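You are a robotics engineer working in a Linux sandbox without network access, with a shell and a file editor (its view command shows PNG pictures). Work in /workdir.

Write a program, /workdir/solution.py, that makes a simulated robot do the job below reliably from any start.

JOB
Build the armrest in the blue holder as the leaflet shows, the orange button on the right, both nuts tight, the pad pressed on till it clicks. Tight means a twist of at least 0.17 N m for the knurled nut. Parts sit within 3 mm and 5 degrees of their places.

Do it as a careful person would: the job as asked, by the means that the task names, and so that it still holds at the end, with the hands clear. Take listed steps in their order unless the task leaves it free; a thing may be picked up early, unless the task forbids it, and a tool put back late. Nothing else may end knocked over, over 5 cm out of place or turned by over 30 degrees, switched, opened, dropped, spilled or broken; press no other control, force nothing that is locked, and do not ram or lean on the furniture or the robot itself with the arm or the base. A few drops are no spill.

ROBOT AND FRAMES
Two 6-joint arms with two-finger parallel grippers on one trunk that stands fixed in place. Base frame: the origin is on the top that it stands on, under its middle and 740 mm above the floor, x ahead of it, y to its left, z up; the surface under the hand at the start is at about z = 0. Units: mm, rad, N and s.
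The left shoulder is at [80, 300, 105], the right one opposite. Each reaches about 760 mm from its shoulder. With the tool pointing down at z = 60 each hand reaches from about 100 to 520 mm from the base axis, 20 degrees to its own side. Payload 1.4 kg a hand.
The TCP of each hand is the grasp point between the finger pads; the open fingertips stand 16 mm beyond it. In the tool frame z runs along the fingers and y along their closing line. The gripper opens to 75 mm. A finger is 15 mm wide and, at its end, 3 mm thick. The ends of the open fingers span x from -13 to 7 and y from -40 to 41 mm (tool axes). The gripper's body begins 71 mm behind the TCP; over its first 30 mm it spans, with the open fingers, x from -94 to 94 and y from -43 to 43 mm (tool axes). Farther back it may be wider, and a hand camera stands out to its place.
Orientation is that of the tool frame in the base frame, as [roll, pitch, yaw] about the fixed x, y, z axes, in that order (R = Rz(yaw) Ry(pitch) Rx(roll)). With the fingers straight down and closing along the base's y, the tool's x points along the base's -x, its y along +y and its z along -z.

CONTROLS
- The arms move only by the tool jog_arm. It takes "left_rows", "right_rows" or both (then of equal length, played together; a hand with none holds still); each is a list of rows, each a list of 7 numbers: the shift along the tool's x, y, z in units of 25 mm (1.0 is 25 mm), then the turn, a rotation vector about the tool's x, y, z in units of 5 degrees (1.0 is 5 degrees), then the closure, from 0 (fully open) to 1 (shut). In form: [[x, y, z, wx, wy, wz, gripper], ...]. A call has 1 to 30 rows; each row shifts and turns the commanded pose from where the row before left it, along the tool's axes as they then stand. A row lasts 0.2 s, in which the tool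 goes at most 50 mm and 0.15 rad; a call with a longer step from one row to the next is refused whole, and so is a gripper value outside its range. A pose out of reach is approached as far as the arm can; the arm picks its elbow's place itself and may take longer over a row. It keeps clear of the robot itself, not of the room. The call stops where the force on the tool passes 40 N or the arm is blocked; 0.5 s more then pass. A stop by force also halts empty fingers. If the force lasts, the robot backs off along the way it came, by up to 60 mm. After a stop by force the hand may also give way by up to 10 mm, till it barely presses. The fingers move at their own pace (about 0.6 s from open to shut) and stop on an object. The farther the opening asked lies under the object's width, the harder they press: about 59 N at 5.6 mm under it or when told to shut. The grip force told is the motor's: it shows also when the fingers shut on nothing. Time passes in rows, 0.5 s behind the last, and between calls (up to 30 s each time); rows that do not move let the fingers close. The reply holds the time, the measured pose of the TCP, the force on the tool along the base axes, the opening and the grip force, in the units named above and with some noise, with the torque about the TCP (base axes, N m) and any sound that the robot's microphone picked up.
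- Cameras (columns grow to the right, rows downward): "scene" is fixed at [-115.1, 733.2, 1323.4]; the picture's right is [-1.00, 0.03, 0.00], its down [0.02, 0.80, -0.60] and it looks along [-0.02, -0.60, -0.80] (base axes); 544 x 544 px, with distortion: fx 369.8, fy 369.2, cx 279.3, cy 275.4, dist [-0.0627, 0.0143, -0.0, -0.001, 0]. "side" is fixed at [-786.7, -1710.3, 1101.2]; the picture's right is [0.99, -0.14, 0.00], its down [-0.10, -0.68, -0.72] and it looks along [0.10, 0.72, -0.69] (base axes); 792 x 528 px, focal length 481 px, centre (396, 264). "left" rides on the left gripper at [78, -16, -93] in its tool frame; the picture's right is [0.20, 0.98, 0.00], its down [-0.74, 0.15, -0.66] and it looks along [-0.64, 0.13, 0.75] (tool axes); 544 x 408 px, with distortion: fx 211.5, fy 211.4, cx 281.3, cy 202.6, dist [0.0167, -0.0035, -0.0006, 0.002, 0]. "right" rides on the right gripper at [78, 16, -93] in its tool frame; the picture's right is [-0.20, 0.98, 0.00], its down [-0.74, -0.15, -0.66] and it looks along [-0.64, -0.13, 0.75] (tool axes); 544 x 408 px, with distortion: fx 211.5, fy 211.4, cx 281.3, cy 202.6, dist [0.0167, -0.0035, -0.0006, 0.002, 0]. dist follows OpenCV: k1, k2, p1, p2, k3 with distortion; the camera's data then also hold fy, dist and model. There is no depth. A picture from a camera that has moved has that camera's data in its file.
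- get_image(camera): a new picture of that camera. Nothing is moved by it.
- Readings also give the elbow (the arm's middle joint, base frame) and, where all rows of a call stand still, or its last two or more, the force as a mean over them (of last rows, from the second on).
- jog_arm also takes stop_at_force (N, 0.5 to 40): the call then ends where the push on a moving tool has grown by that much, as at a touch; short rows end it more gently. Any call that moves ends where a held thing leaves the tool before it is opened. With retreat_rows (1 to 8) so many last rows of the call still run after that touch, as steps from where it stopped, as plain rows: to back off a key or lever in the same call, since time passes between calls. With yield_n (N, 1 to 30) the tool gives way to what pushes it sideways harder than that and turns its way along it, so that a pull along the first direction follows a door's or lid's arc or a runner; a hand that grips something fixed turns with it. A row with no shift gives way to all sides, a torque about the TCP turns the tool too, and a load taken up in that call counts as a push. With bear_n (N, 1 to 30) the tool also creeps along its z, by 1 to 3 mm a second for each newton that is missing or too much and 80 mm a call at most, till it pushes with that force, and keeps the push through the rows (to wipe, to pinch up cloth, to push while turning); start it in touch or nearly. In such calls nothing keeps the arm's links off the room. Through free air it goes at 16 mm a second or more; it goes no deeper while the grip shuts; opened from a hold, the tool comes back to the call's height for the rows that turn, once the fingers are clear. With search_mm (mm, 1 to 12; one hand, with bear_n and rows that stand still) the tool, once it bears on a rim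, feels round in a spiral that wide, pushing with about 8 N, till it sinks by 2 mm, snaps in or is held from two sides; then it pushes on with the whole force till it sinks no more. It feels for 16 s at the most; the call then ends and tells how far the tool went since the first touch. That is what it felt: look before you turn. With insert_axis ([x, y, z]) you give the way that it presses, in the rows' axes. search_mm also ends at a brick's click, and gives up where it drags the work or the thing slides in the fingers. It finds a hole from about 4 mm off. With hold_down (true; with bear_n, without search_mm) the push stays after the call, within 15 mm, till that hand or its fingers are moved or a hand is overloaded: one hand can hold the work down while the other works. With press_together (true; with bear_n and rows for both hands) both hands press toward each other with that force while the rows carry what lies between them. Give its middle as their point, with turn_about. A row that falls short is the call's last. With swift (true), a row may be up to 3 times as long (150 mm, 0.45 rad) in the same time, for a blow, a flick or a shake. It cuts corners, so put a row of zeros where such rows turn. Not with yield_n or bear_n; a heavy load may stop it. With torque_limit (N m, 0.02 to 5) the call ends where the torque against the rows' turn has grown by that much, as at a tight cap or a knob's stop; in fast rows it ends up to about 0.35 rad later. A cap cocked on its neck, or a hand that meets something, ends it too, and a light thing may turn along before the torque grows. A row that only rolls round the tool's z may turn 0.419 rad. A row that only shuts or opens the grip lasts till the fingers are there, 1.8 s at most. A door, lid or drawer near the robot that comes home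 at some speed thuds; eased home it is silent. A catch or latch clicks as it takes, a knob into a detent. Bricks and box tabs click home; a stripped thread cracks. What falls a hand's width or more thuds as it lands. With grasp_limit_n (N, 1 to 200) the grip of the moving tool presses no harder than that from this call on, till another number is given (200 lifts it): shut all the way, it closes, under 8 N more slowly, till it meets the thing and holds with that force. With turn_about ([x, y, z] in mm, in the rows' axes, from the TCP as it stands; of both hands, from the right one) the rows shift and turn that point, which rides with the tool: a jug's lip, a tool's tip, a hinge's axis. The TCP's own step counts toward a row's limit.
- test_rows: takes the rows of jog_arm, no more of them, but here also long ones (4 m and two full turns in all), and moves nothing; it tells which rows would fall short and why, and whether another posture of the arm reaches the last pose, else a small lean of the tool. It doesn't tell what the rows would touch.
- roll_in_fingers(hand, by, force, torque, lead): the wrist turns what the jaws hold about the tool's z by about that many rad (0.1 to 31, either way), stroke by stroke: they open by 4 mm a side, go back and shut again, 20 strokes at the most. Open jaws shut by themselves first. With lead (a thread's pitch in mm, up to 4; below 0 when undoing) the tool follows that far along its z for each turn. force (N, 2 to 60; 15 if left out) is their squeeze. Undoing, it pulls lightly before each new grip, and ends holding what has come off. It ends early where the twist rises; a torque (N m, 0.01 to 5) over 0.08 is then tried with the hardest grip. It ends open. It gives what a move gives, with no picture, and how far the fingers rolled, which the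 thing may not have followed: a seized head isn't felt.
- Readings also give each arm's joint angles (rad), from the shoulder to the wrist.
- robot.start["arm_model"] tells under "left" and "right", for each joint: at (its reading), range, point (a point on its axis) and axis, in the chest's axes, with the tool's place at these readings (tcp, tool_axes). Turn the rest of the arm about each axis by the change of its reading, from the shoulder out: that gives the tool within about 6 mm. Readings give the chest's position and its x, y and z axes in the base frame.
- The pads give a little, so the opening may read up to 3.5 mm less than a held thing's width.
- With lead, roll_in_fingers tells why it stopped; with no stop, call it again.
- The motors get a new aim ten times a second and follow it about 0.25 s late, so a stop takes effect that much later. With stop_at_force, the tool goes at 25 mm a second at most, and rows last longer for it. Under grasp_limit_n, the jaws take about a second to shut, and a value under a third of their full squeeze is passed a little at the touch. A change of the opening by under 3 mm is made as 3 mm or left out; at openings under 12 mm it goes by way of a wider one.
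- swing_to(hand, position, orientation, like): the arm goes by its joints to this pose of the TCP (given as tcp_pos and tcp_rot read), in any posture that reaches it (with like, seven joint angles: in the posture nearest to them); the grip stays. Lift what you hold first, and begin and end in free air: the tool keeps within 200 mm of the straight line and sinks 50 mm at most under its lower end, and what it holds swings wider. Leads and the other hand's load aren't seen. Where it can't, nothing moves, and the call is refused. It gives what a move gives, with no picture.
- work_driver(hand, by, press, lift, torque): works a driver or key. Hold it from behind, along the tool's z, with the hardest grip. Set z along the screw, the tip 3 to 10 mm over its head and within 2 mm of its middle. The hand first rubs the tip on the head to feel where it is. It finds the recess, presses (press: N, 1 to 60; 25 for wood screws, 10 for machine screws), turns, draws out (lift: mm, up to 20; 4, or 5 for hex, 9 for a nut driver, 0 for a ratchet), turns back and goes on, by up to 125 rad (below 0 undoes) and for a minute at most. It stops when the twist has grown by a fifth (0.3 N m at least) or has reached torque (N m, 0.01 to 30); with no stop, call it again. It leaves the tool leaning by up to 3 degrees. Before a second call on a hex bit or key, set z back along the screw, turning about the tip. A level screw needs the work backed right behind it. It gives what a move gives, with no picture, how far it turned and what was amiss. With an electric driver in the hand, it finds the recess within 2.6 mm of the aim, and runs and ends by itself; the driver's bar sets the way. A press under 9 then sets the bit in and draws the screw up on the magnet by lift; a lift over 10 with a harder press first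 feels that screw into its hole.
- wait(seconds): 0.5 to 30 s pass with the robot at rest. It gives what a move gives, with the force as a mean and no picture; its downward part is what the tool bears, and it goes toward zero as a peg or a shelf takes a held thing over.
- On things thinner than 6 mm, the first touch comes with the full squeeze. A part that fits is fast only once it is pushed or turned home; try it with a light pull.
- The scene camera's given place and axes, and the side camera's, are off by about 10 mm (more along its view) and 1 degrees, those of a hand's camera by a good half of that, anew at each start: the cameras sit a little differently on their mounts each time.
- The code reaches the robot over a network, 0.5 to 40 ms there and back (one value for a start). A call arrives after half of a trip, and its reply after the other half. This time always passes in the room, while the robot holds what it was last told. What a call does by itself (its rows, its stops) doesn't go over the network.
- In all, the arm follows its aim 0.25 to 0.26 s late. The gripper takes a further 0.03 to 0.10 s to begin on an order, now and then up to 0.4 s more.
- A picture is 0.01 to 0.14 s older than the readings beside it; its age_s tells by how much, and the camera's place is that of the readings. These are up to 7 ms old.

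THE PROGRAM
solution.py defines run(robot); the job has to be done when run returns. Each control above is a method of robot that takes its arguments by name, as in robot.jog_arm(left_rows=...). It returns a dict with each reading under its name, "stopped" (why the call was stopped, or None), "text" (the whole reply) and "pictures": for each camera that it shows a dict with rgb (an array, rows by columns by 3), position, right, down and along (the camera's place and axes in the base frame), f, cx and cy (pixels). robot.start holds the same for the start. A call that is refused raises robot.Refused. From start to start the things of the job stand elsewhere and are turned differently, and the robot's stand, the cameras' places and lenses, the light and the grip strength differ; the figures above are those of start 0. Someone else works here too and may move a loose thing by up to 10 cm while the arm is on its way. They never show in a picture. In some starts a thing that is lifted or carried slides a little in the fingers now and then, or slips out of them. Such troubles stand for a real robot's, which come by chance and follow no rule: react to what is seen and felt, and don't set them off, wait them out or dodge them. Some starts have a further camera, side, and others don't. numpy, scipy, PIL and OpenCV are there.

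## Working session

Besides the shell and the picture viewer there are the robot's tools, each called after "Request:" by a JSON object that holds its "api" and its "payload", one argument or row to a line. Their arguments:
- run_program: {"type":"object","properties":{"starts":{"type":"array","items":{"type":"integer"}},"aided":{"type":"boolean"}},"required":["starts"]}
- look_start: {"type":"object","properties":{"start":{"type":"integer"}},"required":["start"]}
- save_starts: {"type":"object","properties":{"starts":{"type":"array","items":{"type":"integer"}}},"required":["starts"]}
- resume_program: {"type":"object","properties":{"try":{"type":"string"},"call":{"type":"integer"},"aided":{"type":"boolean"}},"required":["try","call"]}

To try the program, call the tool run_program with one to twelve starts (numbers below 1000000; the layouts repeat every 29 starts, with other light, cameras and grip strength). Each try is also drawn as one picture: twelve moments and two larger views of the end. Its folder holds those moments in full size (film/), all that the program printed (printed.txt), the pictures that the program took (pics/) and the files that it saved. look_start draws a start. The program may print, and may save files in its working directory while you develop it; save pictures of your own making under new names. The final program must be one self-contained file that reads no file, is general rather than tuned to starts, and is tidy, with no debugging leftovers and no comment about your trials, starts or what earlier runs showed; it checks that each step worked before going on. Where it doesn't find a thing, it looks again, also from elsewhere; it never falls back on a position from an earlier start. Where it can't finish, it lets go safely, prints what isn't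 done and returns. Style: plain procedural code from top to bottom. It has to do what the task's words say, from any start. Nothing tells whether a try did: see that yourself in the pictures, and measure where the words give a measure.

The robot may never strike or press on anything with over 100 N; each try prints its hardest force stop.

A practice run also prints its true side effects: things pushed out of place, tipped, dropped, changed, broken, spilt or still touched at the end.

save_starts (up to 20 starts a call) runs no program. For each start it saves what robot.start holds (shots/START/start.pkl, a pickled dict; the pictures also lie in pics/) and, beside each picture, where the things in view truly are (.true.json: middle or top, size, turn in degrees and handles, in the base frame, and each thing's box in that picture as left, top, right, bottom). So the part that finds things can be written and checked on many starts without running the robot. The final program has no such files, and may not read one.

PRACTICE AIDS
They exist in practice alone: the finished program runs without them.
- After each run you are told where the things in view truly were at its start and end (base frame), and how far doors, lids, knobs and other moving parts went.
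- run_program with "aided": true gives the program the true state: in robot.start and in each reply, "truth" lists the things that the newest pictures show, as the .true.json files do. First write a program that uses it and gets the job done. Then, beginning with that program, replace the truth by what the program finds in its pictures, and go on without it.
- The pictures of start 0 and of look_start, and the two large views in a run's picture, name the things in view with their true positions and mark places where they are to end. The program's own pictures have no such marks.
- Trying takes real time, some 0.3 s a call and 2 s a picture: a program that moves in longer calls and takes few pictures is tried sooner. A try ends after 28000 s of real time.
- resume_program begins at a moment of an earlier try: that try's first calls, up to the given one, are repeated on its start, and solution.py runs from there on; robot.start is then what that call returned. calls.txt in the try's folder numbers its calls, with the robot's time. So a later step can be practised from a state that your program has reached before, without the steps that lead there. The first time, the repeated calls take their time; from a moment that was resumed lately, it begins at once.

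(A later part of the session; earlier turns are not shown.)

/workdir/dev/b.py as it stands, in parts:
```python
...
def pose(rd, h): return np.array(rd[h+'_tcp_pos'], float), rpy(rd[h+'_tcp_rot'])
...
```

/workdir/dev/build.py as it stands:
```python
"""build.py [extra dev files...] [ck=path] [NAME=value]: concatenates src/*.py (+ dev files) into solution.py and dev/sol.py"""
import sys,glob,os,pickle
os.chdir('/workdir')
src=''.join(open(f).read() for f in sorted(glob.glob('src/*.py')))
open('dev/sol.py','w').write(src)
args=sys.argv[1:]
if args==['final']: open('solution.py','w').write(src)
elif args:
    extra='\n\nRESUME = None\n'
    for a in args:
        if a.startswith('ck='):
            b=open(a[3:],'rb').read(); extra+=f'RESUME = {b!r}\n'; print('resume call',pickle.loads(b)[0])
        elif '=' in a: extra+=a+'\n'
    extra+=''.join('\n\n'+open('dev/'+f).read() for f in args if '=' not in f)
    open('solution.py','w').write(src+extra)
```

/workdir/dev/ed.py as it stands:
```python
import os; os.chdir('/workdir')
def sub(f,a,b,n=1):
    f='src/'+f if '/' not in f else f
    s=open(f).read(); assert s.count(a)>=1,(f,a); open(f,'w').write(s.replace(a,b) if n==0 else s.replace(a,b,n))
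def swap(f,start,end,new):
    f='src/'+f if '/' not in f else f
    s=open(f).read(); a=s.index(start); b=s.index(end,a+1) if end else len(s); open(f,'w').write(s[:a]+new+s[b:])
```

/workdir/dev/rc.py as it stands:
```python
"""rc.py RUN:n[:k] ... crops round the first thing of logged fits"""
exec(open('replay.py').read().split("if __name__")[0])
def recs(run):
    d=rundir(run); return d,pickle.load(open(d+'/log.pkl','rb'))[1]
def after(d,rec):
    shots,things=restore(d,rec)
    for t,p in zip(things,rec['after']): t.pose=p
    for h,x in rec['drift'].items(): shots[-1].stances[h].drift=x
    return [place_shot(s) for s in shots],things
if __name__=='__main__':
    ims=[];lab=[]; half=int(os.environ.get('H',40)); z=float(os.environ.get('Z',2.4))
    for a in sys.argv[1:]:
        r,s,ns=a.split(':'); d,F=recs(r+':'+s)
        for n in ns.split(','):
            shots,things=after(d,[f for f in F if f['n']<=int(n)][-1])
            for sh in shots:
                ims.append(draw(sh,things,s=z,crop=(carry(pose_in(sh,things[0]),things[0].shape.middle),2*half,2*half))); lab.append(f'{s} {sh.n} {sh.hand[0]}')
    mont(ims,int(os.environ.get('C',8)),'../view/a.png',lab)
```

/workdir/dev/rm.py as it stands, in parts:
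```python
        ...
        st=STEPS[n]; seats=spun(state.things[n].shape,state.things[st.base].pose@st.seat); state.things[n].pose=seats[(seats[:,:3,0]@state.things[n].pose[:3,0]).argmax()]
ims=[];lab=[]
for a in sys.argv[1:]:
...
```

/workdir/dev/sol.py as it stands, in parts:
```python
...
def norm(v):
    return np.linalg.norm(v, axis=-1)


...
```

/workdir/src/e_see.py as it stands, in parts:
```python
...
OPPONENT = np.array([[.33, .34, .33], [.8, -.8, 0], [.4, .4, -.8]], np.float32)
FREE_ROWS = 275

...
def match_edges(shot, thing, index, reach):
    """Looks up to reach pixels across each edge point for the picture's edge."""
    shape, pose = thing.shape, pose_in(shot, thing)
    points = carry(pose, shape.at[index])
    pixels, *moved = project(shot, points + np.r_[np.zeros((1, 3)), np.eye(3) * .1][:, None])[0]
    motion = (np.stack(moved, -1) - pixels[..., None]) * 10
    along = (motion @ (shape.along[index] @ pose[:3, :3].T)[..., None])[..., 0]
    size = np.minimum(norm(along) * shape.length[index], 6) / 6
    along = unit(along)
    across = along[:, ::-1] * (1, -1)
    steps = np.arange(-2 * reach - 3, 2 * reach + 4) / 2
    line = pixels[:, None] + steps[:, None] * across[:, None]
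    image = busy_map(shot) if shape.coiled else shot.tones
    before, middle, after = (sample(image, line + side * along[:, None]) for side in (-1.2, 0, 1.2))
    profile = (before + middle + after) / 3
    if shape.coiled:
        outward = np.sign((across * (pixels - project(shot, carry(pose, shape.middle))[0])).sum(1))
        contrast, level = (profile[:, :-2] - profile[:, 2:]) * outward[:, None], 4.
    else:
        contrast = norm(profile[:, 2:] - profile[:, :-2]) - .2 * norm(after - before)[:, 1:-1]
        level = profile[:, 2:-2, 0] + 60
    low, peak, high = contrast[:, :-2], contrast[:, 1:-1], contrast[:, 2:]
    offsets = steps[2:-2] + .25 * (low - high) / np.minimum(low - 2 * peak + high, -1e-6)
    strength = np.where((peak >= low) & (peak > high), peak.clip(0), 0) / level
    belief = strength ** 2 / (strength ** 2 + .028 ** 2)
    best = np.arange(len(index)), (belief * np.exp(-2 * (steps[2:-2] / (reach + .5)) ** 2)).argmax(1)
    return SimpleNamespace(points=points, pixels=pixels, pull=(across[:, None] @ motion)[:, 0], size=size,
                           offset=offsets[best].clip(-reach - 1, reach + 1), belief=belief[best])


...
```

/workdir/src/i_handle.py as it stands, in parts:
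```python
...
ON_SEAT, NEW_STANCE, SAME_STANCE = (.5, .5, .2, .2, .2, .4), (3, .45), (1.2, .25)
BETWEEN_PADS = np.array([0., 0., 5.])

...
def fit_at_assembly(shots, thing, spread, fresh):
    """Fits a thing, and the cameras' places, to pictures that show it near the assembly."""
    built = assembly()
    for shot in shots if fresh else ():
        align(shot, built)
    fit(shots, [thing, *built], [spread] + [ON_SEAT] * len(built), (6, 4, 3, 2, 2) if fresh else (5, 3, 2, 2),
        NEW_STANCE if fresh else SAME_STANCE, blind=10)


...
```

View /workdir/view/a.png

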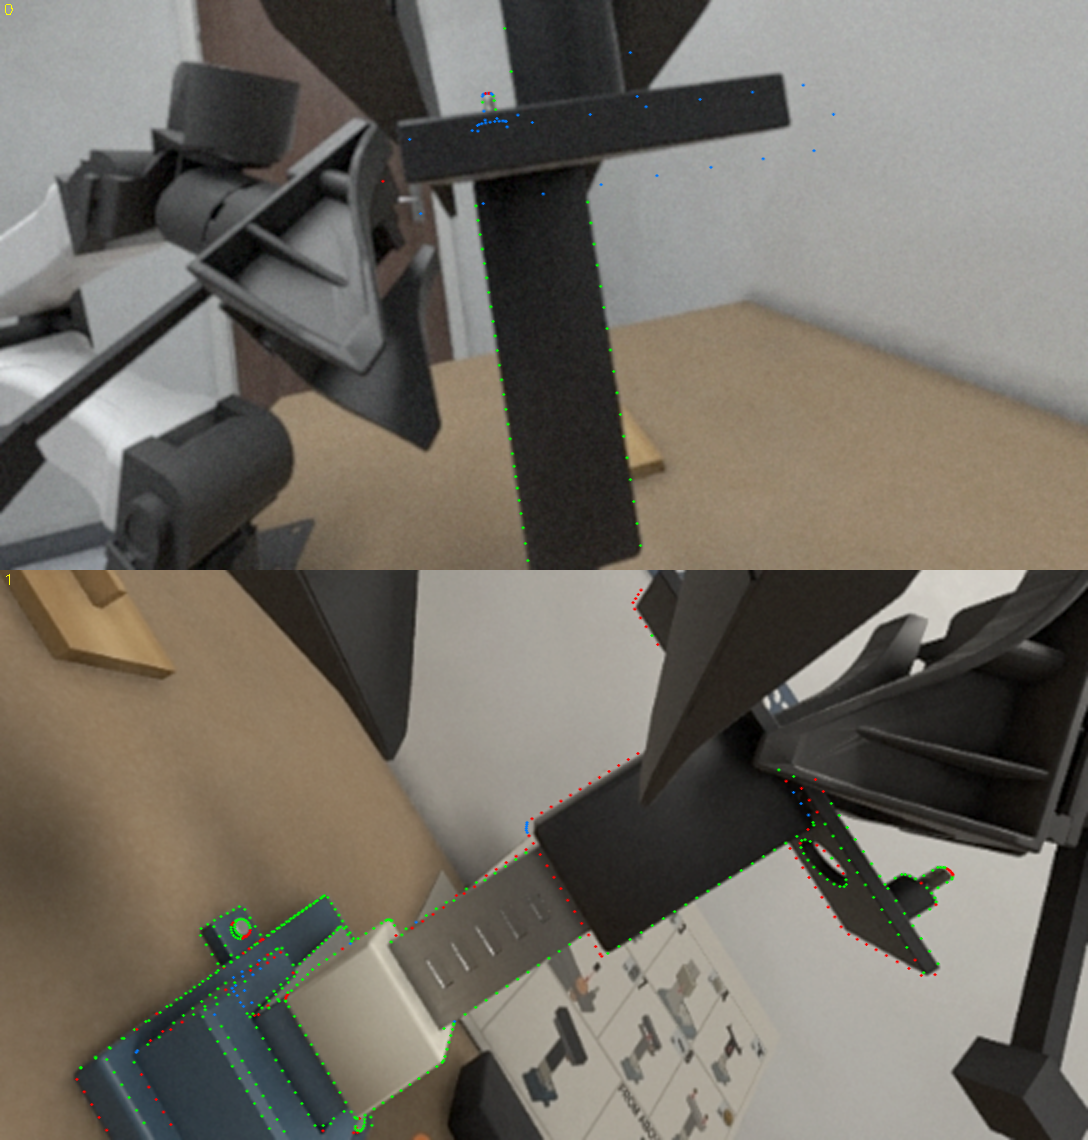

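```bash
cd /workdir/dev; cat > e.py <<'E'
from ed import *
sub('e_see.py','''    """Looks up to reach pixels across each edge point for the picture's edge."""''','''    """Looks up to reach pixels across each edge point for the picture's edge; very near edges count in coarser pixels."""''')
sub('e_see.py','''    steps = np.arange(-2 * reach - 3, 2 * reach + 4) / 2
    line = pixels[:, None] + steps[:, None] * across[:, None]
''','''    steps, coarse = np.arange(-2 * reach - 3, 2 * reach + 4) / 2, np.maximum(NEAR / norm(points - shot.pose[:3, 3]), 1)[:, None]
    line = pixels[:, None] + steps[:, None] * (across * coarse)[:, None]
''')
sub('e_see.py','pull=(across[:, None] @ motion)[:, 0],','pull=(across[:, None] @ motion)[:, 0] / coarse,')
sub('e_see.py','FREE_ROWS = 275','FREE_ROWS, NEAR = 275, 125.')
sub('i_handle.py','blind=10)','blind=BLIND)')
sub('i_handle.py','BETWEEN_PADS = ','BLIND = 2.\nBETWEEN_PADS = ')
E
python e.py; cd ..; python dev/build.py; cd dev; sed -i 's/^ims=\[\];lab=\[\]/ims=[];lab=[]; exec(os.environ.get("X",""))/' rm.py
export OPENBLAS_NUM_THREADS=1; for b in .3 1.5 ; do echo BLIND $b; X="BLIND=$b" python rm.py 32:125:column:326:356 34:121:bracket:255:340 | cut -c1-6,53-200 > /tmp/o$b.txt & done; wait; paste /tmp/o.3.txt /tmp/o1.5.txt | cut -c1-200
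```

```text
BLIND .3
BLIND 1.5
326 F new [ -4.   -4.6 -82.2  -0.5  -0.9] 0.86 0.72 0.00 0.75 [ 2.3  5.7 -3.2]	326 F new [ -4.5  -4.6 -82.2  -0.5  -0.9] 0.86 0.73 0.00 0.73 [ 2.6  5.5 -3.2]
329   new [ -3.7  -5.8 -82.   -0.6  -0.3] 0.85 0.65 0.00 0.77 [ 2.1  5.5 -2.6]	329   new [ -4.2  -5.8 -82.3  -0.8  -0.3] 0.84 0.68 0.00 0.76 [ 2.4  5.5 -2.6]
332   new [ -1.2  -7.2 -83.4  -1.   -0.6] 0.86 0.72 0.00 0.76 [ 2.   5.7 -2.3]	332   new [ -1.9  -7.4 -84.5  -1.6  -0.6] 0.81 0.78 0.00 0.76 [ 2.5  5.6 -2.2]
335   new [  0.7  -0.2 -79.4   0.4  -1. ] 0.86 0.70 0.00 0.76 [ 2.2  5.5 -2. ]	335   new [  0.3  -0.7 -81.2  -0.4  -1.2] 0.78 0.82 0.00 0.78 [ 2.6  5.5 -1.8]
338   new [ -1.4   0.3 -73.8   0.5  -1. ] 0.86 0.85 0.00 0.77 [ 3.1  5.1 -1.3]	338   new [ -0.9   0.1 -73.5   0.5  -1.1] 0.87 0.81 0.00 0.76 [ 2.7  5.3 -1.5]
341   new [ -1.5   0.5 -74.5  -1.5   0.6] 0.87 0.87 0.00 0.78 [ 3.8  4.7 -0.4]	341   new [ -0.4  -0.  -74.   -1.5   0.4] 0.87 0.78 0.00 0.76 [ 2.9  5.2 -0.9]
344   new [ -2.5   1.7 -81.1  -1.6   0.7] 0.86 0.87 0.00 0.80 [3.5 4.8 0.3]	344   new [ -1.6   1.2 -80.7  -1.6   0.5] 0.86 0.85 0.00 0.79 [ 2.8  5.3 -0.1]
347   new [ -1.4  -0.5 -76.4  -1.1  -0.1] 0.86 0.87 0.00 0.78 [ 3.3  4.7 -0.4]	347   new [ -0.8  -0.7 -76.2  -1.1  -0.2] 0.86 0.86 0.00 0.76 [ 2.9  5.2 -0.7]
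350   new [ -0.6  -0.8 -76.5  -1.1  -0.2] 0.85 0.89 0.00 0.76 [ 3.5  4.7 -0.4]	350   new [  0.   -1.1 -76.3  -1.1  -0.3] 0.86 0.87 0.00 0.75 [ 3.   5.1 -0.7]
353   new [ -1.3  -0.8 -76.2  -0.8  -0.3] 0.86 0.88 0.00 0.77 [ 3.3  4.7 -0. ]	353   new [ -0.8  -1.  -76.1  -0.8  -0.5] 0.87 0.88 0.00 0.76 [ 3.   5.2 -0.2]
356   new [ -0.6  -1.  -76.4  -0.7  -0.3] 0.86 0.88 0.00 0.77 [ 3.5  4.5 -0.4]	356   new [ -0.   -1.3 -76.3  -0.8  -0.5] 0.86 0.86 0.00 0.77 [ 3.1  5.  -0.6]
259 F new [ -0.8   2.2 -43.8   1.1  -0.2] 0.73 0.83 0.00 0.79 [-0.1 -0.9  1.4]	259 F new [ -1.6   2.  -43.7   1.1  -0.1] 0.74 0.84 0.00 0.76 [ 0.2 -0.8  1.5]
262   new [ -0.7  -0.5 -33.8   0.1  -0.7] 0.77 0.82 0.00 0.81 [-0.6 -1.3  1.7]	262   new [ -2.   -0.9 -33.8   0.1  -0.7] 0.77 0.79 0.00 0.78 [ 0.1 -1.   1.8]
265   new [ -0.4  -0.6 -26.9   0.3  -0.3] 0.74 0.88 0.00 0.82 [-1.3 -1.5  1.9]	265   new [ -2.2  -1.3 -26.6   0.3  -0.2] 0.74 0.82 0.00 0.81 [-0.2 -1.1  1.8]
268   new [  4.1   5.8 -42.9   0.4  -0.7] 0.76 0.85 0.00 0.79 [-1.8 -1.4  2.1]	268   new [  2.2   5.  -42.5   0.5  -0.8] 0.76 0.77 0.00 0.77 [-0.6 -0.9  1.8]
271   new [ -4.2  -3.3 -36.   -0.4  -0.2] 0.73 0.86 0.00 0.80 [-1.5 -1.6  2.4]	271   new [ -5.7  -4.  -35.7  -0.4  -0.3] 0.73 0.87 0.00 0.80 [-0.6 -1.1  2.2]
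274   new [ -0.6  -3.5 -35.5  -0.5  -0.9] 0.74 0.84 0.00 0.82 [-1.8 -1.3  2.2]	274   new [ -2.1  -4.1 -35.4  -0.5  -1. ] 0.75 0.84 0.00 0.80 [-0.8 -1.   2. ]
277   new [ -0.2   0.1 -36.9   0.3  -0.8] 0.75 0.86 0.00 0.81 [-2.  -2.   2.7]	277   new [ -2.   -0.6 -36.6   0.4  -0.9] 0.75 0.83 0.00 0.80 [-0.8 -1.4  2.5]
280   new [ -0.3  -0.8 -24.6   0.2  -0.3] 0.78 0.90 0.00 0.83 [-2.3 -2.   2.5]	280   new [ -2.1  -1.6 -24.2   0.3  -0.3] 0.77 0.86 0.00 0.82 [-1.1 -1.4  2.2]
283   new [  2.4   1.6 -40.9   0.4  -0.4] 0.76 0.85 0.00 0.81 [-1.9 -1.8  2.3]	283   new [  1.1   1.1 -40.5   0.4  -0.4] 0.76 0.86 0.00 0.79 [-1.2 -1.3  2.1]
286   new [  1.    1.6 -36.9   0.2  -1.1] 0.77 0.87 0.00 0.81 [-2.2 -2.   2.3]	286   new [ -0.6   1.  -36.6   0.2  -1.1] 0.76 0.85 0.00 0.79 [-1.3 -1.5  2.2]
289   new [  2.    2.4 -36.6   0.2  -1.2] 0.77 0.84 0.00 0.81 [-2.  -1.7  2.2]	289   new [  0.8   1.9 -36.1   0.2  -1.3] 0.77 0.86 0.00 0.78 [-1.3 -1.3  1.9]
292   new [  3.8   8.2 -38.1   0.4  -1.6] 0.77 0.83 0.00 0.81 [-2.1 -1.5  2. ]	292   new [  2.7   7.8 -37.8   0.5  -1.6] 0.77 0.84 0.00 0.79 [-1.4 -1.2  1.7]
295   new [ -0.4   6.  -37.    0.   -0.8] 0.76 0.85 0.00 0.80 [-2.  -1.9  2.3]	295   new [ -1.6   5.5 -36.5   0.   -0.8] 0.74 0.86 0.00 0.79 [-1.3 -1.5  2.1]
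298   new [  0.8   4.1 -36.1  -0.3  -0.9] 0.76 0.85 0.00 0.80 [-2.3 -2.1  2.3]	298   new [ -0.6   3.5 -35.7  -0.2  -1. ] 0.75 0.85 0.00 0.79 [-1.4 -1.7  2.2]
301   new [ -1.    4.7 -30.1   0.1   0.1] 0.75 0.87 0.00 0.81 [-2.6 -2.1  2.4]	301   new [ -2.6   4.1 -29.7   0.1   0. ] 0.75 0.85 0.00 0.80 [-1.6 -1.6  2.2]
304   new [  5.5   5.8 -41.7   0.2  -0.6] 0.76 0.82 0.00 0.79 [-2.  -1.8  2.3]	304   new [  4.7   5.5 -41.3   0.2  -0.6] 0.76 0.83 0.00 0.79 [-1.6 -1.5  2.1]
307   new [  1.7   1.5 -38.5  -0.2  -0.3] 0.72 0.87 0.00 0.80 [-1.8 -1.6  2.5]	307   new [  1.1   1.2 -38.3  -0.2  -0.3] 0.72 0.87 0.00 0.80 [-1.6 -1.5  2.3]
310   new [  2.4   0.9 -35.2  -0.4  -0.6] 0.78 0.86 0.00 0.80 [-1.8 -2.1  2.6]	310   new [  1.7   0.6 -35.   -0.5  -0.6] 0.77 0.86 0.00 0.80 [-1.4 -1.9  2.5]
313   new [  2.    0.5 -28.8  -0.2  -0. ] 0.73 0.91 0.00 0.81 [-2.1 -2.2  2.6]	313   new [  1.    0.1 -28.5  -0.2   0. ] 0.73 0.90 0.00 0.82 [-1.6 -1.9  2.5]
316   new [  6.    2.4 -40.1  -0.   -0.8] 0.73 0.83 0.00 0.79 [-1.7 -2.   2.4]	316   new [  5.6   2.2 -39.9  -0.1  -0.8] 0.73 0.83 0.00 0.79 [-1.5 -1.8  2.3]
319   new [  1.4  -0.2 -33.8  -0.8  -0.6] 0.77 0.85 0.00 0.81 [-1.9 -1.8  2.1]	319   new [  0.9  -0.4 -33.6  -0.8  -0.6] 0.77 0.85 0.00 0.81 [-1.7 -1.6  2.1]
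322   new [  0.   -3.5 -33.9  -0.9  -1. ] 0.74 0.85 0.00 0.81 [-1.8 -1.6  2.1]	322   new [ -0.3  -3.6 -33.7  -0.9  -1.1] 0.75 0.85 0.00 0.80 [-1.7 -1.5  2.1]
325   new [  3.1   2.3 -37.6   0.1  -0.9] 0.77 0.86 0.00 0.80 [-1.6 -1.8  2.5]	325   new [  2.9   2.2 -37.4   0.1  -0.8] 0.78 0.86 0.00 0.80 [-1.5 -1.7  2.4]
328   new [  5.1   1.1 -30.1   0.1  -0.8] 0.78 0.88 0.00 0.80 [-2.3 -1.8  2.5]	328   new [  4.3   0.8 -29.9   0.1  -0.8] 0.77 0.87 0.00 0.80 [-1.8 -1.6  2.3]
331   new [  5.3   1.2 -30.1   0.4  -0.2] 0.78 0.89 0.00 0.81 [-2.4 -2.1  2.8]	331   new [  4.3   0.8 -29.9   0.4  -0.2] 0.78 0.87 0.00 0.80 [-1.8 -1.8  2.6]
334   new [  5.6   1.4 -30.3   0.6   0.2] 0.80 0.89 0.00 0.80 [-2.2 -2.1  2.8]	334   new [  4.9   1.1 -30.1   0.5   0.2] 0.80 0.89 0.00 0.80 [-1.8 -1.9  2.6]
337   new [  5.5   1.4 -30.3   0.6   0.4] 0.78 0.89 0.00 0.79 [-2.1 -2.   2.8]	337   new [  4.9   1.2 -30.1   0.6   0.4] 0.78 0.89 0.00 0.79 [-1.8 -1.8  2.6]
340   new [  8.1   3.  -41.8  -0.2  -0.7] 0.77 0.82 0.00 0.79 [-2.  -1.7  2.4]	340   new [  7.9   2.9 -41.6  -0.2  -0.7] 0.77 0.82 0.00 0.79 [-1.9 -1.6  2.3]
```

```bash
cd /workdir; wc -l src/*.py; ls dev; ls runs | tail -20; df -h . | tail -1
```

```text
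   167 src/a_geo.py
    85 src/b_shapes.py
    67 src/c_parts.py
   300 src/d_arm.py
   354 src/e_see.py
   224 src/f_find.py
   128 src/g_plan.py
    64 src/h_steer.py
   164 src/h_z_look.py
   323 src/i_handle.py
    74 src/j_nuts.py
   194 src/k_job.py
  2144 total
b.py
base0.py
body.py
build.py
cal.py
cal2.py
cal3.py
cal4.py
calls.py
cam.py
carve.pkl
carve.py
carve2.py
d2.py
diag.py
dims.pkl
dims.py
e.py
ed.py
feas.py
fit_006_start0.pkl
fit_006_start29.pkl
fitdims.py
fitfinger.py
fitk.py
ft.py
fv.py
k0.py
kin.py
lay.py
lib.py
mon.sh
mont.py
mv.py
odd.py
raw.py
rc.py
replay.py
rm.py
sfm.py
sfm_006_start0.pkl
sfm_006_start29.pkl
show.py
showclose.py
sol.py
sol2.py
spy.py
sv.py
t.py
t2.py
t3.py
t4.py
truth.py
tt.py
x_close.py
x_coax.py
x_fine.py
x_job.py
x_nut.py
x_nut2.py
x_nut3.py
x_pad.py
x_phys.py
x_survey.py
zoom.py
029_start69
029_start70
029_start72
030_start116
030_start120
030_start129
031_start116
031_start117
031_start120
031_start122
031_start127
031_start129
032_start118
032_start121
032_start123
032_start125
032_start139
032_start140
033_start121
034_start121
/dev/vda        252G  5.4G   76G   7% /
```

```bash
cd /workdir; cat src/i_handle.py
```

```text
# ---------------------------------------------------------------- watching

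IN_HAND, SLIP = (2.5, 1.5, 2.5, 2.5, 4, 2.5), (6, .3, 6, .5, 6, .5)
ON_SEAT, NEW_STANCE, SAME_STANCE = (.5, .5, .2, .2, .2, .4), (3, .45), (1.2, .25)
BLIND = 2.
BETWEEN_PADS = np.array([0., 0., 5.])


def assembly():
    """The holder and the parts that have been fitted, the last one first."""
    return [state.things[name] for name in ["holder", *state.fitted][::-1]]


def share_seen(shot, thing, point, radius):
    """The share of the thing's edges round about a point that the camera sees."""
    weights = thing.shape.length / (1 + (norm(carry(pose_in(shot, thing), thing.shape.at) - point) / radius) ** 4)
    return weights[visible_edges(shot, thing)[0]].sum() / weights.sum()


def take_post(hand, base, joint, tool_poses, first_eye):
    """Puts this hand where its camera sees the joint from another side than the first eye does.

    It keeps clear of the other hand at those poses.
    """
    worker = state.arms[OTHER[hand]]
    thing, first_sight = worker.load, unit(joint - first_eye)
    centres, radii = arm_balls(worker.hand, solve_joints(worker.hand, np.array(tool_poses)), FULL_OPENING)
    swept = np.column_stack([centres[:, 1::2].reshape(-1, 3), np.tile(radii[1::2], len(centres))])
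    outline = carry(np.array(tool_poses) @ thing.pose, thing.shape.outline).reshape(-1, 3)
    swept = np.vstack([swept[np.isfinite(swept[:, 0])], np.c_[outline, np.full(len(outline), 12)]])
    for distances in ((130, 220), (190, 300), (280, 420)):
        q, sights = viewpoints(hand, joint[None], distances, 300)
        clear = room_between(*arm_balls(hand, q, state.arms[hand].opening), swept) > 20
        q, sights = q[clear], sights[clear]
        sideways = np.cross(unit(sights), first_sight)
        worth = (norm(sideways) + 2 * abs(sideways[:, 2])) * norm(sights[:, :2]) / norm(sights) ** 2
        ranked = []
        for i in np.argsort(-worth)[:30]:
            shot = virtual_shot(hand, q[i])
            seen = [share_seen(shot, part, joint, 10 + thing.shape.reach / 2) for part in (thing, base)]
            ranked.append((worth[i] * np.prod(seen), i))
        for merit, i in sorted(ranked, reverse=True)[:3]:
            try:
                if merit > 0:
                    return travel(hand, q[i])
            except Trouble:
                continue
    return None


def fit_at_assembly(shots, thing, spread, fresh):
    """Fits a thing, and the cameras' places, to pictures that show it near the assembly."""
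    built = assembly()
    for shot in shots if fresh else ():
        align(shot, built)
    fit(shots, [thing, *built], [spread] + [ON_SEAT] * len(built), (6, 4, 3, 2, 2) if fresh else (5, 3, 2, 2),
        NEW_STANCE if fresh else SAME_STANCE, blind=BLIND)


# ---------------------------------------------------------------- picking up and setting down

GRIP_TOLERANCE = np.array([1.5, 1.5, 1.2, .03, .03, .03])


def back_off(hand, opening, by=BACK_OFF):
    """Opens the fingers and draws them back."""
    arm = state.arms[hand]
    set_fingers(hand, opening)
    while by > 5 and joint_margin(hand, solve_joints(hand, backed(arm.pose, by))) < .03:
        by -= 8
    glide(hand, gap(arm.pose, backed(arm.pose, by)), step=14)


def unload(hand):
    """Counts the hand as empty; returns what it held."""
    arm = state.arms[hand]
    thing, arm.load, arm.burden = arm.load, None, np.zeros(4)
    thing.pose, thing.hand = arm.pose @ thing.pose, None
    return thing


def check_grip(hand):
    """Gives the held thing up for lost if the fingers have shut."""
    arm = state.arms[hand]
    if arm.opening < arm.grip * .4:
        thing = unload(hand)
        forget(thing, [thing.origin, thing.pose[:3, 3]])
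        raise Trouble(f"the {thing.name} has slipped out of the fingers")


def pick_up(thing, move):
    """Grips the thing as planned and lifts it."""
    hand, arm = move.hand, state.arms[move.hand]
    park(OTHER[hand])
    hold, expected = move.hold, thing.pose
    arm.closure = 1 - opening_for(move.width) / FULL_OPENING
    travel(hand, solve_joints(hand, backed(thing.pose @ hold)))
    for stand_off in (12, 0):
        shot = take(hand)
        recover([shot], thing, thing.spread, (3, 3, 1.5, .3, .3, 1), [thing.pose], .55)
        shown, length = support([shot], thing)
        print("  pick", thing.name, np.array((shown, length)), gap(expected, thing.pose) / (1, 1, 1, DEG, DEG, DEG), state.robot.n)
        if shown < (.4 if thing.shape.coiled else .48) and length > 30:
            thing.pose = expected
            raise Trouble(f"the {thing.name} is not where it was")
        steer(hand, backed(thing.pose @ hold, stand_off), GRIP_TOLERANCE * (1 + stand_off / 6))
    arm.grip = set_fingers(hand, 0)
    print("  width", arm.grip, gap(arm.pose, thing.pose @ hold))
    if not max(move.width - 4.5, 2) < arm.grip < move.width + 2:
        back_off(hand, max(opening_for(move.width), min(arm.grip + 8, FULL_OPENING)))
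        raise Trouble(f"the {thing.name} is not between the fingers")
    thing.origin, held = thing.pose[:3, 3], inverse(arm.pose) @ thing.pose
    thing.pose = shifted(inverse(hold), (held @ hold)[:3, 3] * (1, 0, 1))
    thing.hand, arm.load = hand, thing
    arm.burden = thing.shape.mass * np.r_[carry(thing.pose, thing.shape.centre), 1]
    arm.lag[-1], arm.lag_doubt[-1], arm.lag_doubt[:, -1], arm.lag_doubt[-1, -1] = 1, 0, 0, LAG_SPREAD[-1] ** 2
    glide(hand, np.r_[0, 0, 36, 0, 0, 0.])
    look_at_load(hand)


def look_at_load(hand, shots=None):
    """Measures, by default with the hand's own camera, how the held thing sits in the fingers; returns how far it has slid."""
    check_grip(hand)
    arm = state.arms[hand]
    thing, before = arm.load, arm.load.pose
    swings = np.array((0, 0, 14, -14, 28, -28, 42, -42, 56, -56, 70, -70, 84, -84)) * DEG
    guesses = frame(BETWEEN_PADS, turn(1, swings)) @ frame(-BETWEEN_PADS) @ before
    recover(shots or [take(hand)], thing, IN_HAND, SLIP, [] if thing.shape.coiled else guesses, .72)
    arm.burden = thing.shape.mass * np.r_[carry(thing.pose, thing.shape.centre), 1]
    print("  in hand", round(thing.support, 2), gap(before, thing.pose) / (1, 1, 1, DEG, DEG, DEG), state.robot.n)
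    return norm(carry(thing.pose, thing.shape.corners) - carry(before, thing.shape.corners)).max()


def let_go(hand):
    """Opens the fingers round the held thing and draws them back."""
    arm = state.arms[hand]
    check_grip(hand)
    arm.burden = np.zeros(4)
    drive(hand, arm.motors[None])
    unload(hand)
    back_off(hand, opening_for(arm.grip + 1))


def costs_at(hand, goals, rise):
    """How awkward it is to lower the held thing by rise onto each of the goals and to let go of it there."""
    arm = state.arms[hand]
    return awkwardness(hand, goals @ inverse(arm.load.pose), ((0, 0), (BACK_OFF, 0), (0, rise)), arm.opening + 8, standing())


def aim_for(hand, goal, rise):
    """Of the like poses of the held thing at the goal, the one that suits the arm best."""
    thing = state.arms[hand].load
    goals = spun(thing.shape, goal)
    costs, tools = costs_at(hand, goals, rise), goals @ inverse(thing.pose)
    margins = joint_margin(hand, solve_joints(hand, along_path(tools, ((0, 0), (0, rise))))).min(0)
    if margins.max() < .02:
        raise Trouble(f"the {thing.name} is held in a way that does not suit its place")
    return goals[costs.argmin() if np.isfinite(costs.min()) else margins.argmax()]


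def hover(hand, goal, rise, more=(0,)):
    """Carries the held thing to rise above the goal, or more if it can; returns the like of the goal that it is over."""
    thing = state.arms[hand].load
    for _ in range(4):
        goal = aim_for(hand, goal, rise)
        q = solve_joints(hand, shifted(goal, UP * np.add(rise, more)[:, None]) @ inverse(thing.pose))
        travel(hand, q[joint_margin(hand, q) > .02][0])
        if look_at_load(hand) < 8:
            return goal
    raise Trouble(f"the {thing.name} keeps sliding in the fingers")


def set_on_table(hand, spot):
    """Lowers the held thing until the table bears it and lets go."""
    arm = state.arms[hand]
    park(OTHER[hand])
    thing, spot = arm.load, hover(hand, spot, 25)
    steer(hand, shifted(spot, UP * 5) @ inverse(thing.pose), GRIP_TOLERANCE * 1.5)
    glide(hand, gap(arm.pose, shifted(spot, UP * -3) @ inverse(thing.pose)), step=4, free=False)
    print("  on table", gap(arm.pose @ thing.pose, spot))
    let_go(hand)
    thing.pose, thing.spread = shifted(spot, (thing.pose - spot)[:3, 3] * (1, 1, 0)), ON_TABLE


def lift_clear(hand):
    """Lifts the held thing off whatever it is on."""
    arm, rises = state.arms[hand], np.arange(0., 140, 5)
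    look_at_load(hand)
    tools = shifted(arm.pose, UP * rises[:, None])
    room = room_to(standing(), carry(tools @ arm.load.pose, arm.load.shape.outline), 0.).min(-1)
    room[joint_margin(hand, solve_joints(hand, tools)) < .03] = -np.inf
    if room[0] < 8 and np.isfinite(room.max()):
        glide(hand, np.r_[UP * rises[room.clip(None, 8).argmax()], 0, 0, 0], free=False)


def put_down(hand):
    """Sets the held thing on a free part of the table; if the grip allows no better, aslant, to settle by itself."""
    thing = state.arms[hand].load
    lift_clear(hand)
    for slant in (0, 20, 40, 70):
        spots = free_spots(thing, 200, range(len(thing.shape.rests)))
        axes = turn(2, state.rng.uniform(0, 2 * np.pi, len(spots)))
        spots = frame(spots[:, :3, 3], axes @ turn(0, slant * DEG) @ axes.transpose(0, 2, 1) @ spots[:, :3, :3])
        spots = shifted(spots, -UP * carry(spots, thing.shape.corners)[..., 2:].min(1))
        costs = costs_at(hand, spun(thing.shape, spots), 25).min(-1) - 4 * spots[:, 2, 2]
        if costs.min() < RISKY / 2:
            set_on_table(hand, spots[costs.argmin()])
            return slant and forget(thing, [thing.pose[:3, 3]])
    raise Trouble(f"there is no place to put the {thing.name} down")


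# ---------------------------------------------------------------- guiding a part onto its seat

def worst_support(shots, thing):
    """The support for the thing in that picture which shows enough of it and bears it out least."""
    return min([shown for shown, length in (support([shot], thing) for shot in shots) if length > 40], default=1.)


def locate(hand, shots, fresh):
    """Finds where the held thing is against the assembly, in pictures of which the first is the hand's own."""
    thing, stance, best = state.arms[hand].load, shots[0].stances[hand], (-1,)
    for attempt in range(3):
        if attempt == 2 and not thing.shape.coiled:
            look_at_load(hand, shots)
        for shot in shots[1:] if attempt else ():
            align(shot, [thing], 11)
        fit_at_assembly([place_shot(shot) for shot in shots], thing, np.multiply(IN_HAND, .5), fresh)
        merit = worst_support(shots, thing) - .04 * attempt
        if merit > best[0]:
            best = merit, thing.pose, stance.drift
        _, thing.pose, stance.drift = best
        if best[0] > (.45 if thing.shape.coiled else .64):
            break
    return pose_in(place_shot(shots[0]), thing)


def bring_over(hand, base, step):
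    """Takes the held thing to just above the base and posts the other hand to watch; returns the seat on the base."""
    arm, watcher = state.arms[hand], OTHER[hand]
    low = hover(hand, shifted(base.pose @ step.seat, UP * step.stop), step.entry + 7 - step.stop, (25, 15, 5, 0))
    seat, tool = shifted(low, -UP * step.stop), low @ inverse(arm.load.pose)
    height, joint = (arm.pose @ arm.load.pose - seat)[2, 3], seat[:3, 3] + UP * step.entry
    steer(hand, shifted(tool, UP * (min(step.entry + 12, height) - step.stop)), GRIP_TOLERANCE * 3)
    seat, shots = inverse(base.pose) @ seat, [take(hand)]
    for _ in range(1 if support(shots, base)[1] > 80 else 2):
        take_post(watcher, base, joint, [arm.pose, tool, backed(tool)], shots[-1].pose[:3, 3])
        shots.append(take(watcher))
    return seat, shots


def measure(hand, base, seat, first_shots=None):
    """Looks with both cameras; returns the nudge that would seat the held thing, and where that thing is."""
    check_grip(hand)
    thing, shots = state.arms[hand].load, first_shots or [take(hand), take(OTHER[hand])]
    now = locate(hand, shots, fresh=bool(first_shots))
    error = gap(now, base.pose @ seat)
    print("  guide", thing.name, (error / (1, 1, 1, DEG, DEG, DEG)).round(1), [[float(round(support([s], t)[0], 2)) for s in shots] for t in (thing, base)], state.robot.n)
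    if norm(error[:2]) > 30 or norm(error[3:5]) > 14 * DEG:
        raise Trouble(f"the {thing.name} has slid in the fingers")
    return error, now[:3, 3]


def enter(hand, base, seat, step):
    """Lines the held thing up above the point where it meets the base, and lowers it a little beyond that point."""
    shape = state.arms[hand].load.shape
    tolerance = np.array([step.play, step.play, 2.5, .02, .02, .1 if shape.spins == ROUND else step.play / shape.reach])
    for attempt in range(12):
        error, point = measure(hand, base, seat, first=not attempt)
        ready = attempt and -error[2] < step.entry + 7 and (abs(error / tolerance)[[0, 1, 3, 4, 5]] < 1 + attempt / 8).all()
        error[2] += max(step.entry - 7, step.stop - 1) if ready else step.entry + 3.5
        if trim(hand, error, point, tolerance, free=not ready and error[2] < 2.5):
            break
        if ready:
            return
    raise Trouble(f"the {step.name} cannot be lined up")


def lower(hand, base, seat, step):
    """Lowers the held thing along its guide as long as it follows; returns whether it got down, and its height."""
    lowest, eased = np.inf, False
    for _ in range(10):
        error, point = measure(hand, base, seat)
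        height, aside = -error[2], norm(error[:2])
        stalled, inside = height > lowest - .5, height < step.entry - 2.5
        if aside > (2 + step.play + (step.entry - height) / 30 if inside else 1.5 * step.play) or stalled and not inside:
            break
        if height < step.stop + 1.2 or stalled and height < step.stop + 4:
            return True, height
        askew = inside and norm(error[3:5]) > .025 and not eased
        down = 0 if askew else min(height - step.stop + 3, 8 + (step.entry - height) * .6 if inside else 4)
        lowest, eased = min(lowest, height), askew
        if glide(hand, np.r_[error[:2], -down, error[3:]], point, step=5, free=False):
            raise Trouble(f"the {step.name} was stopped on its way down")
    return False, height


def slide_on(hand, base, seat, step):
    """Lines the held thing up and lowers it as far as the step says, backing up where it meets the rim."""
    for _ in range(3):
        enter(hand, base, seat, step)
        down, height = lower(hand, base, seat, step)
        if down:
            return
        glide(hand, np.r_[UP * (step.entry + 4 - height), 0, 0, 0], free=False)
    raise Trouble(f"the {step.name} does not go onto the {step.base}")


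def guide_on(hand, step):
    """Guides the held thing onto its base and lets go; after a failure the other hand watches from elsewhere."""
    base = state.things[step.base]
    for tries_left in (2, 1, 0):
        seat = bring_over(hand, base, step)
        try:
            slide_on(hand, base, seat, step)
            return let_go(hand)
        except Trouble as trouble:
            if not (tries_left and state.arms[hand].load):
                raise
            print(f"Trying again: {trouble}.")
            lift_clear(hand)
            park(OTHER[hand])
```

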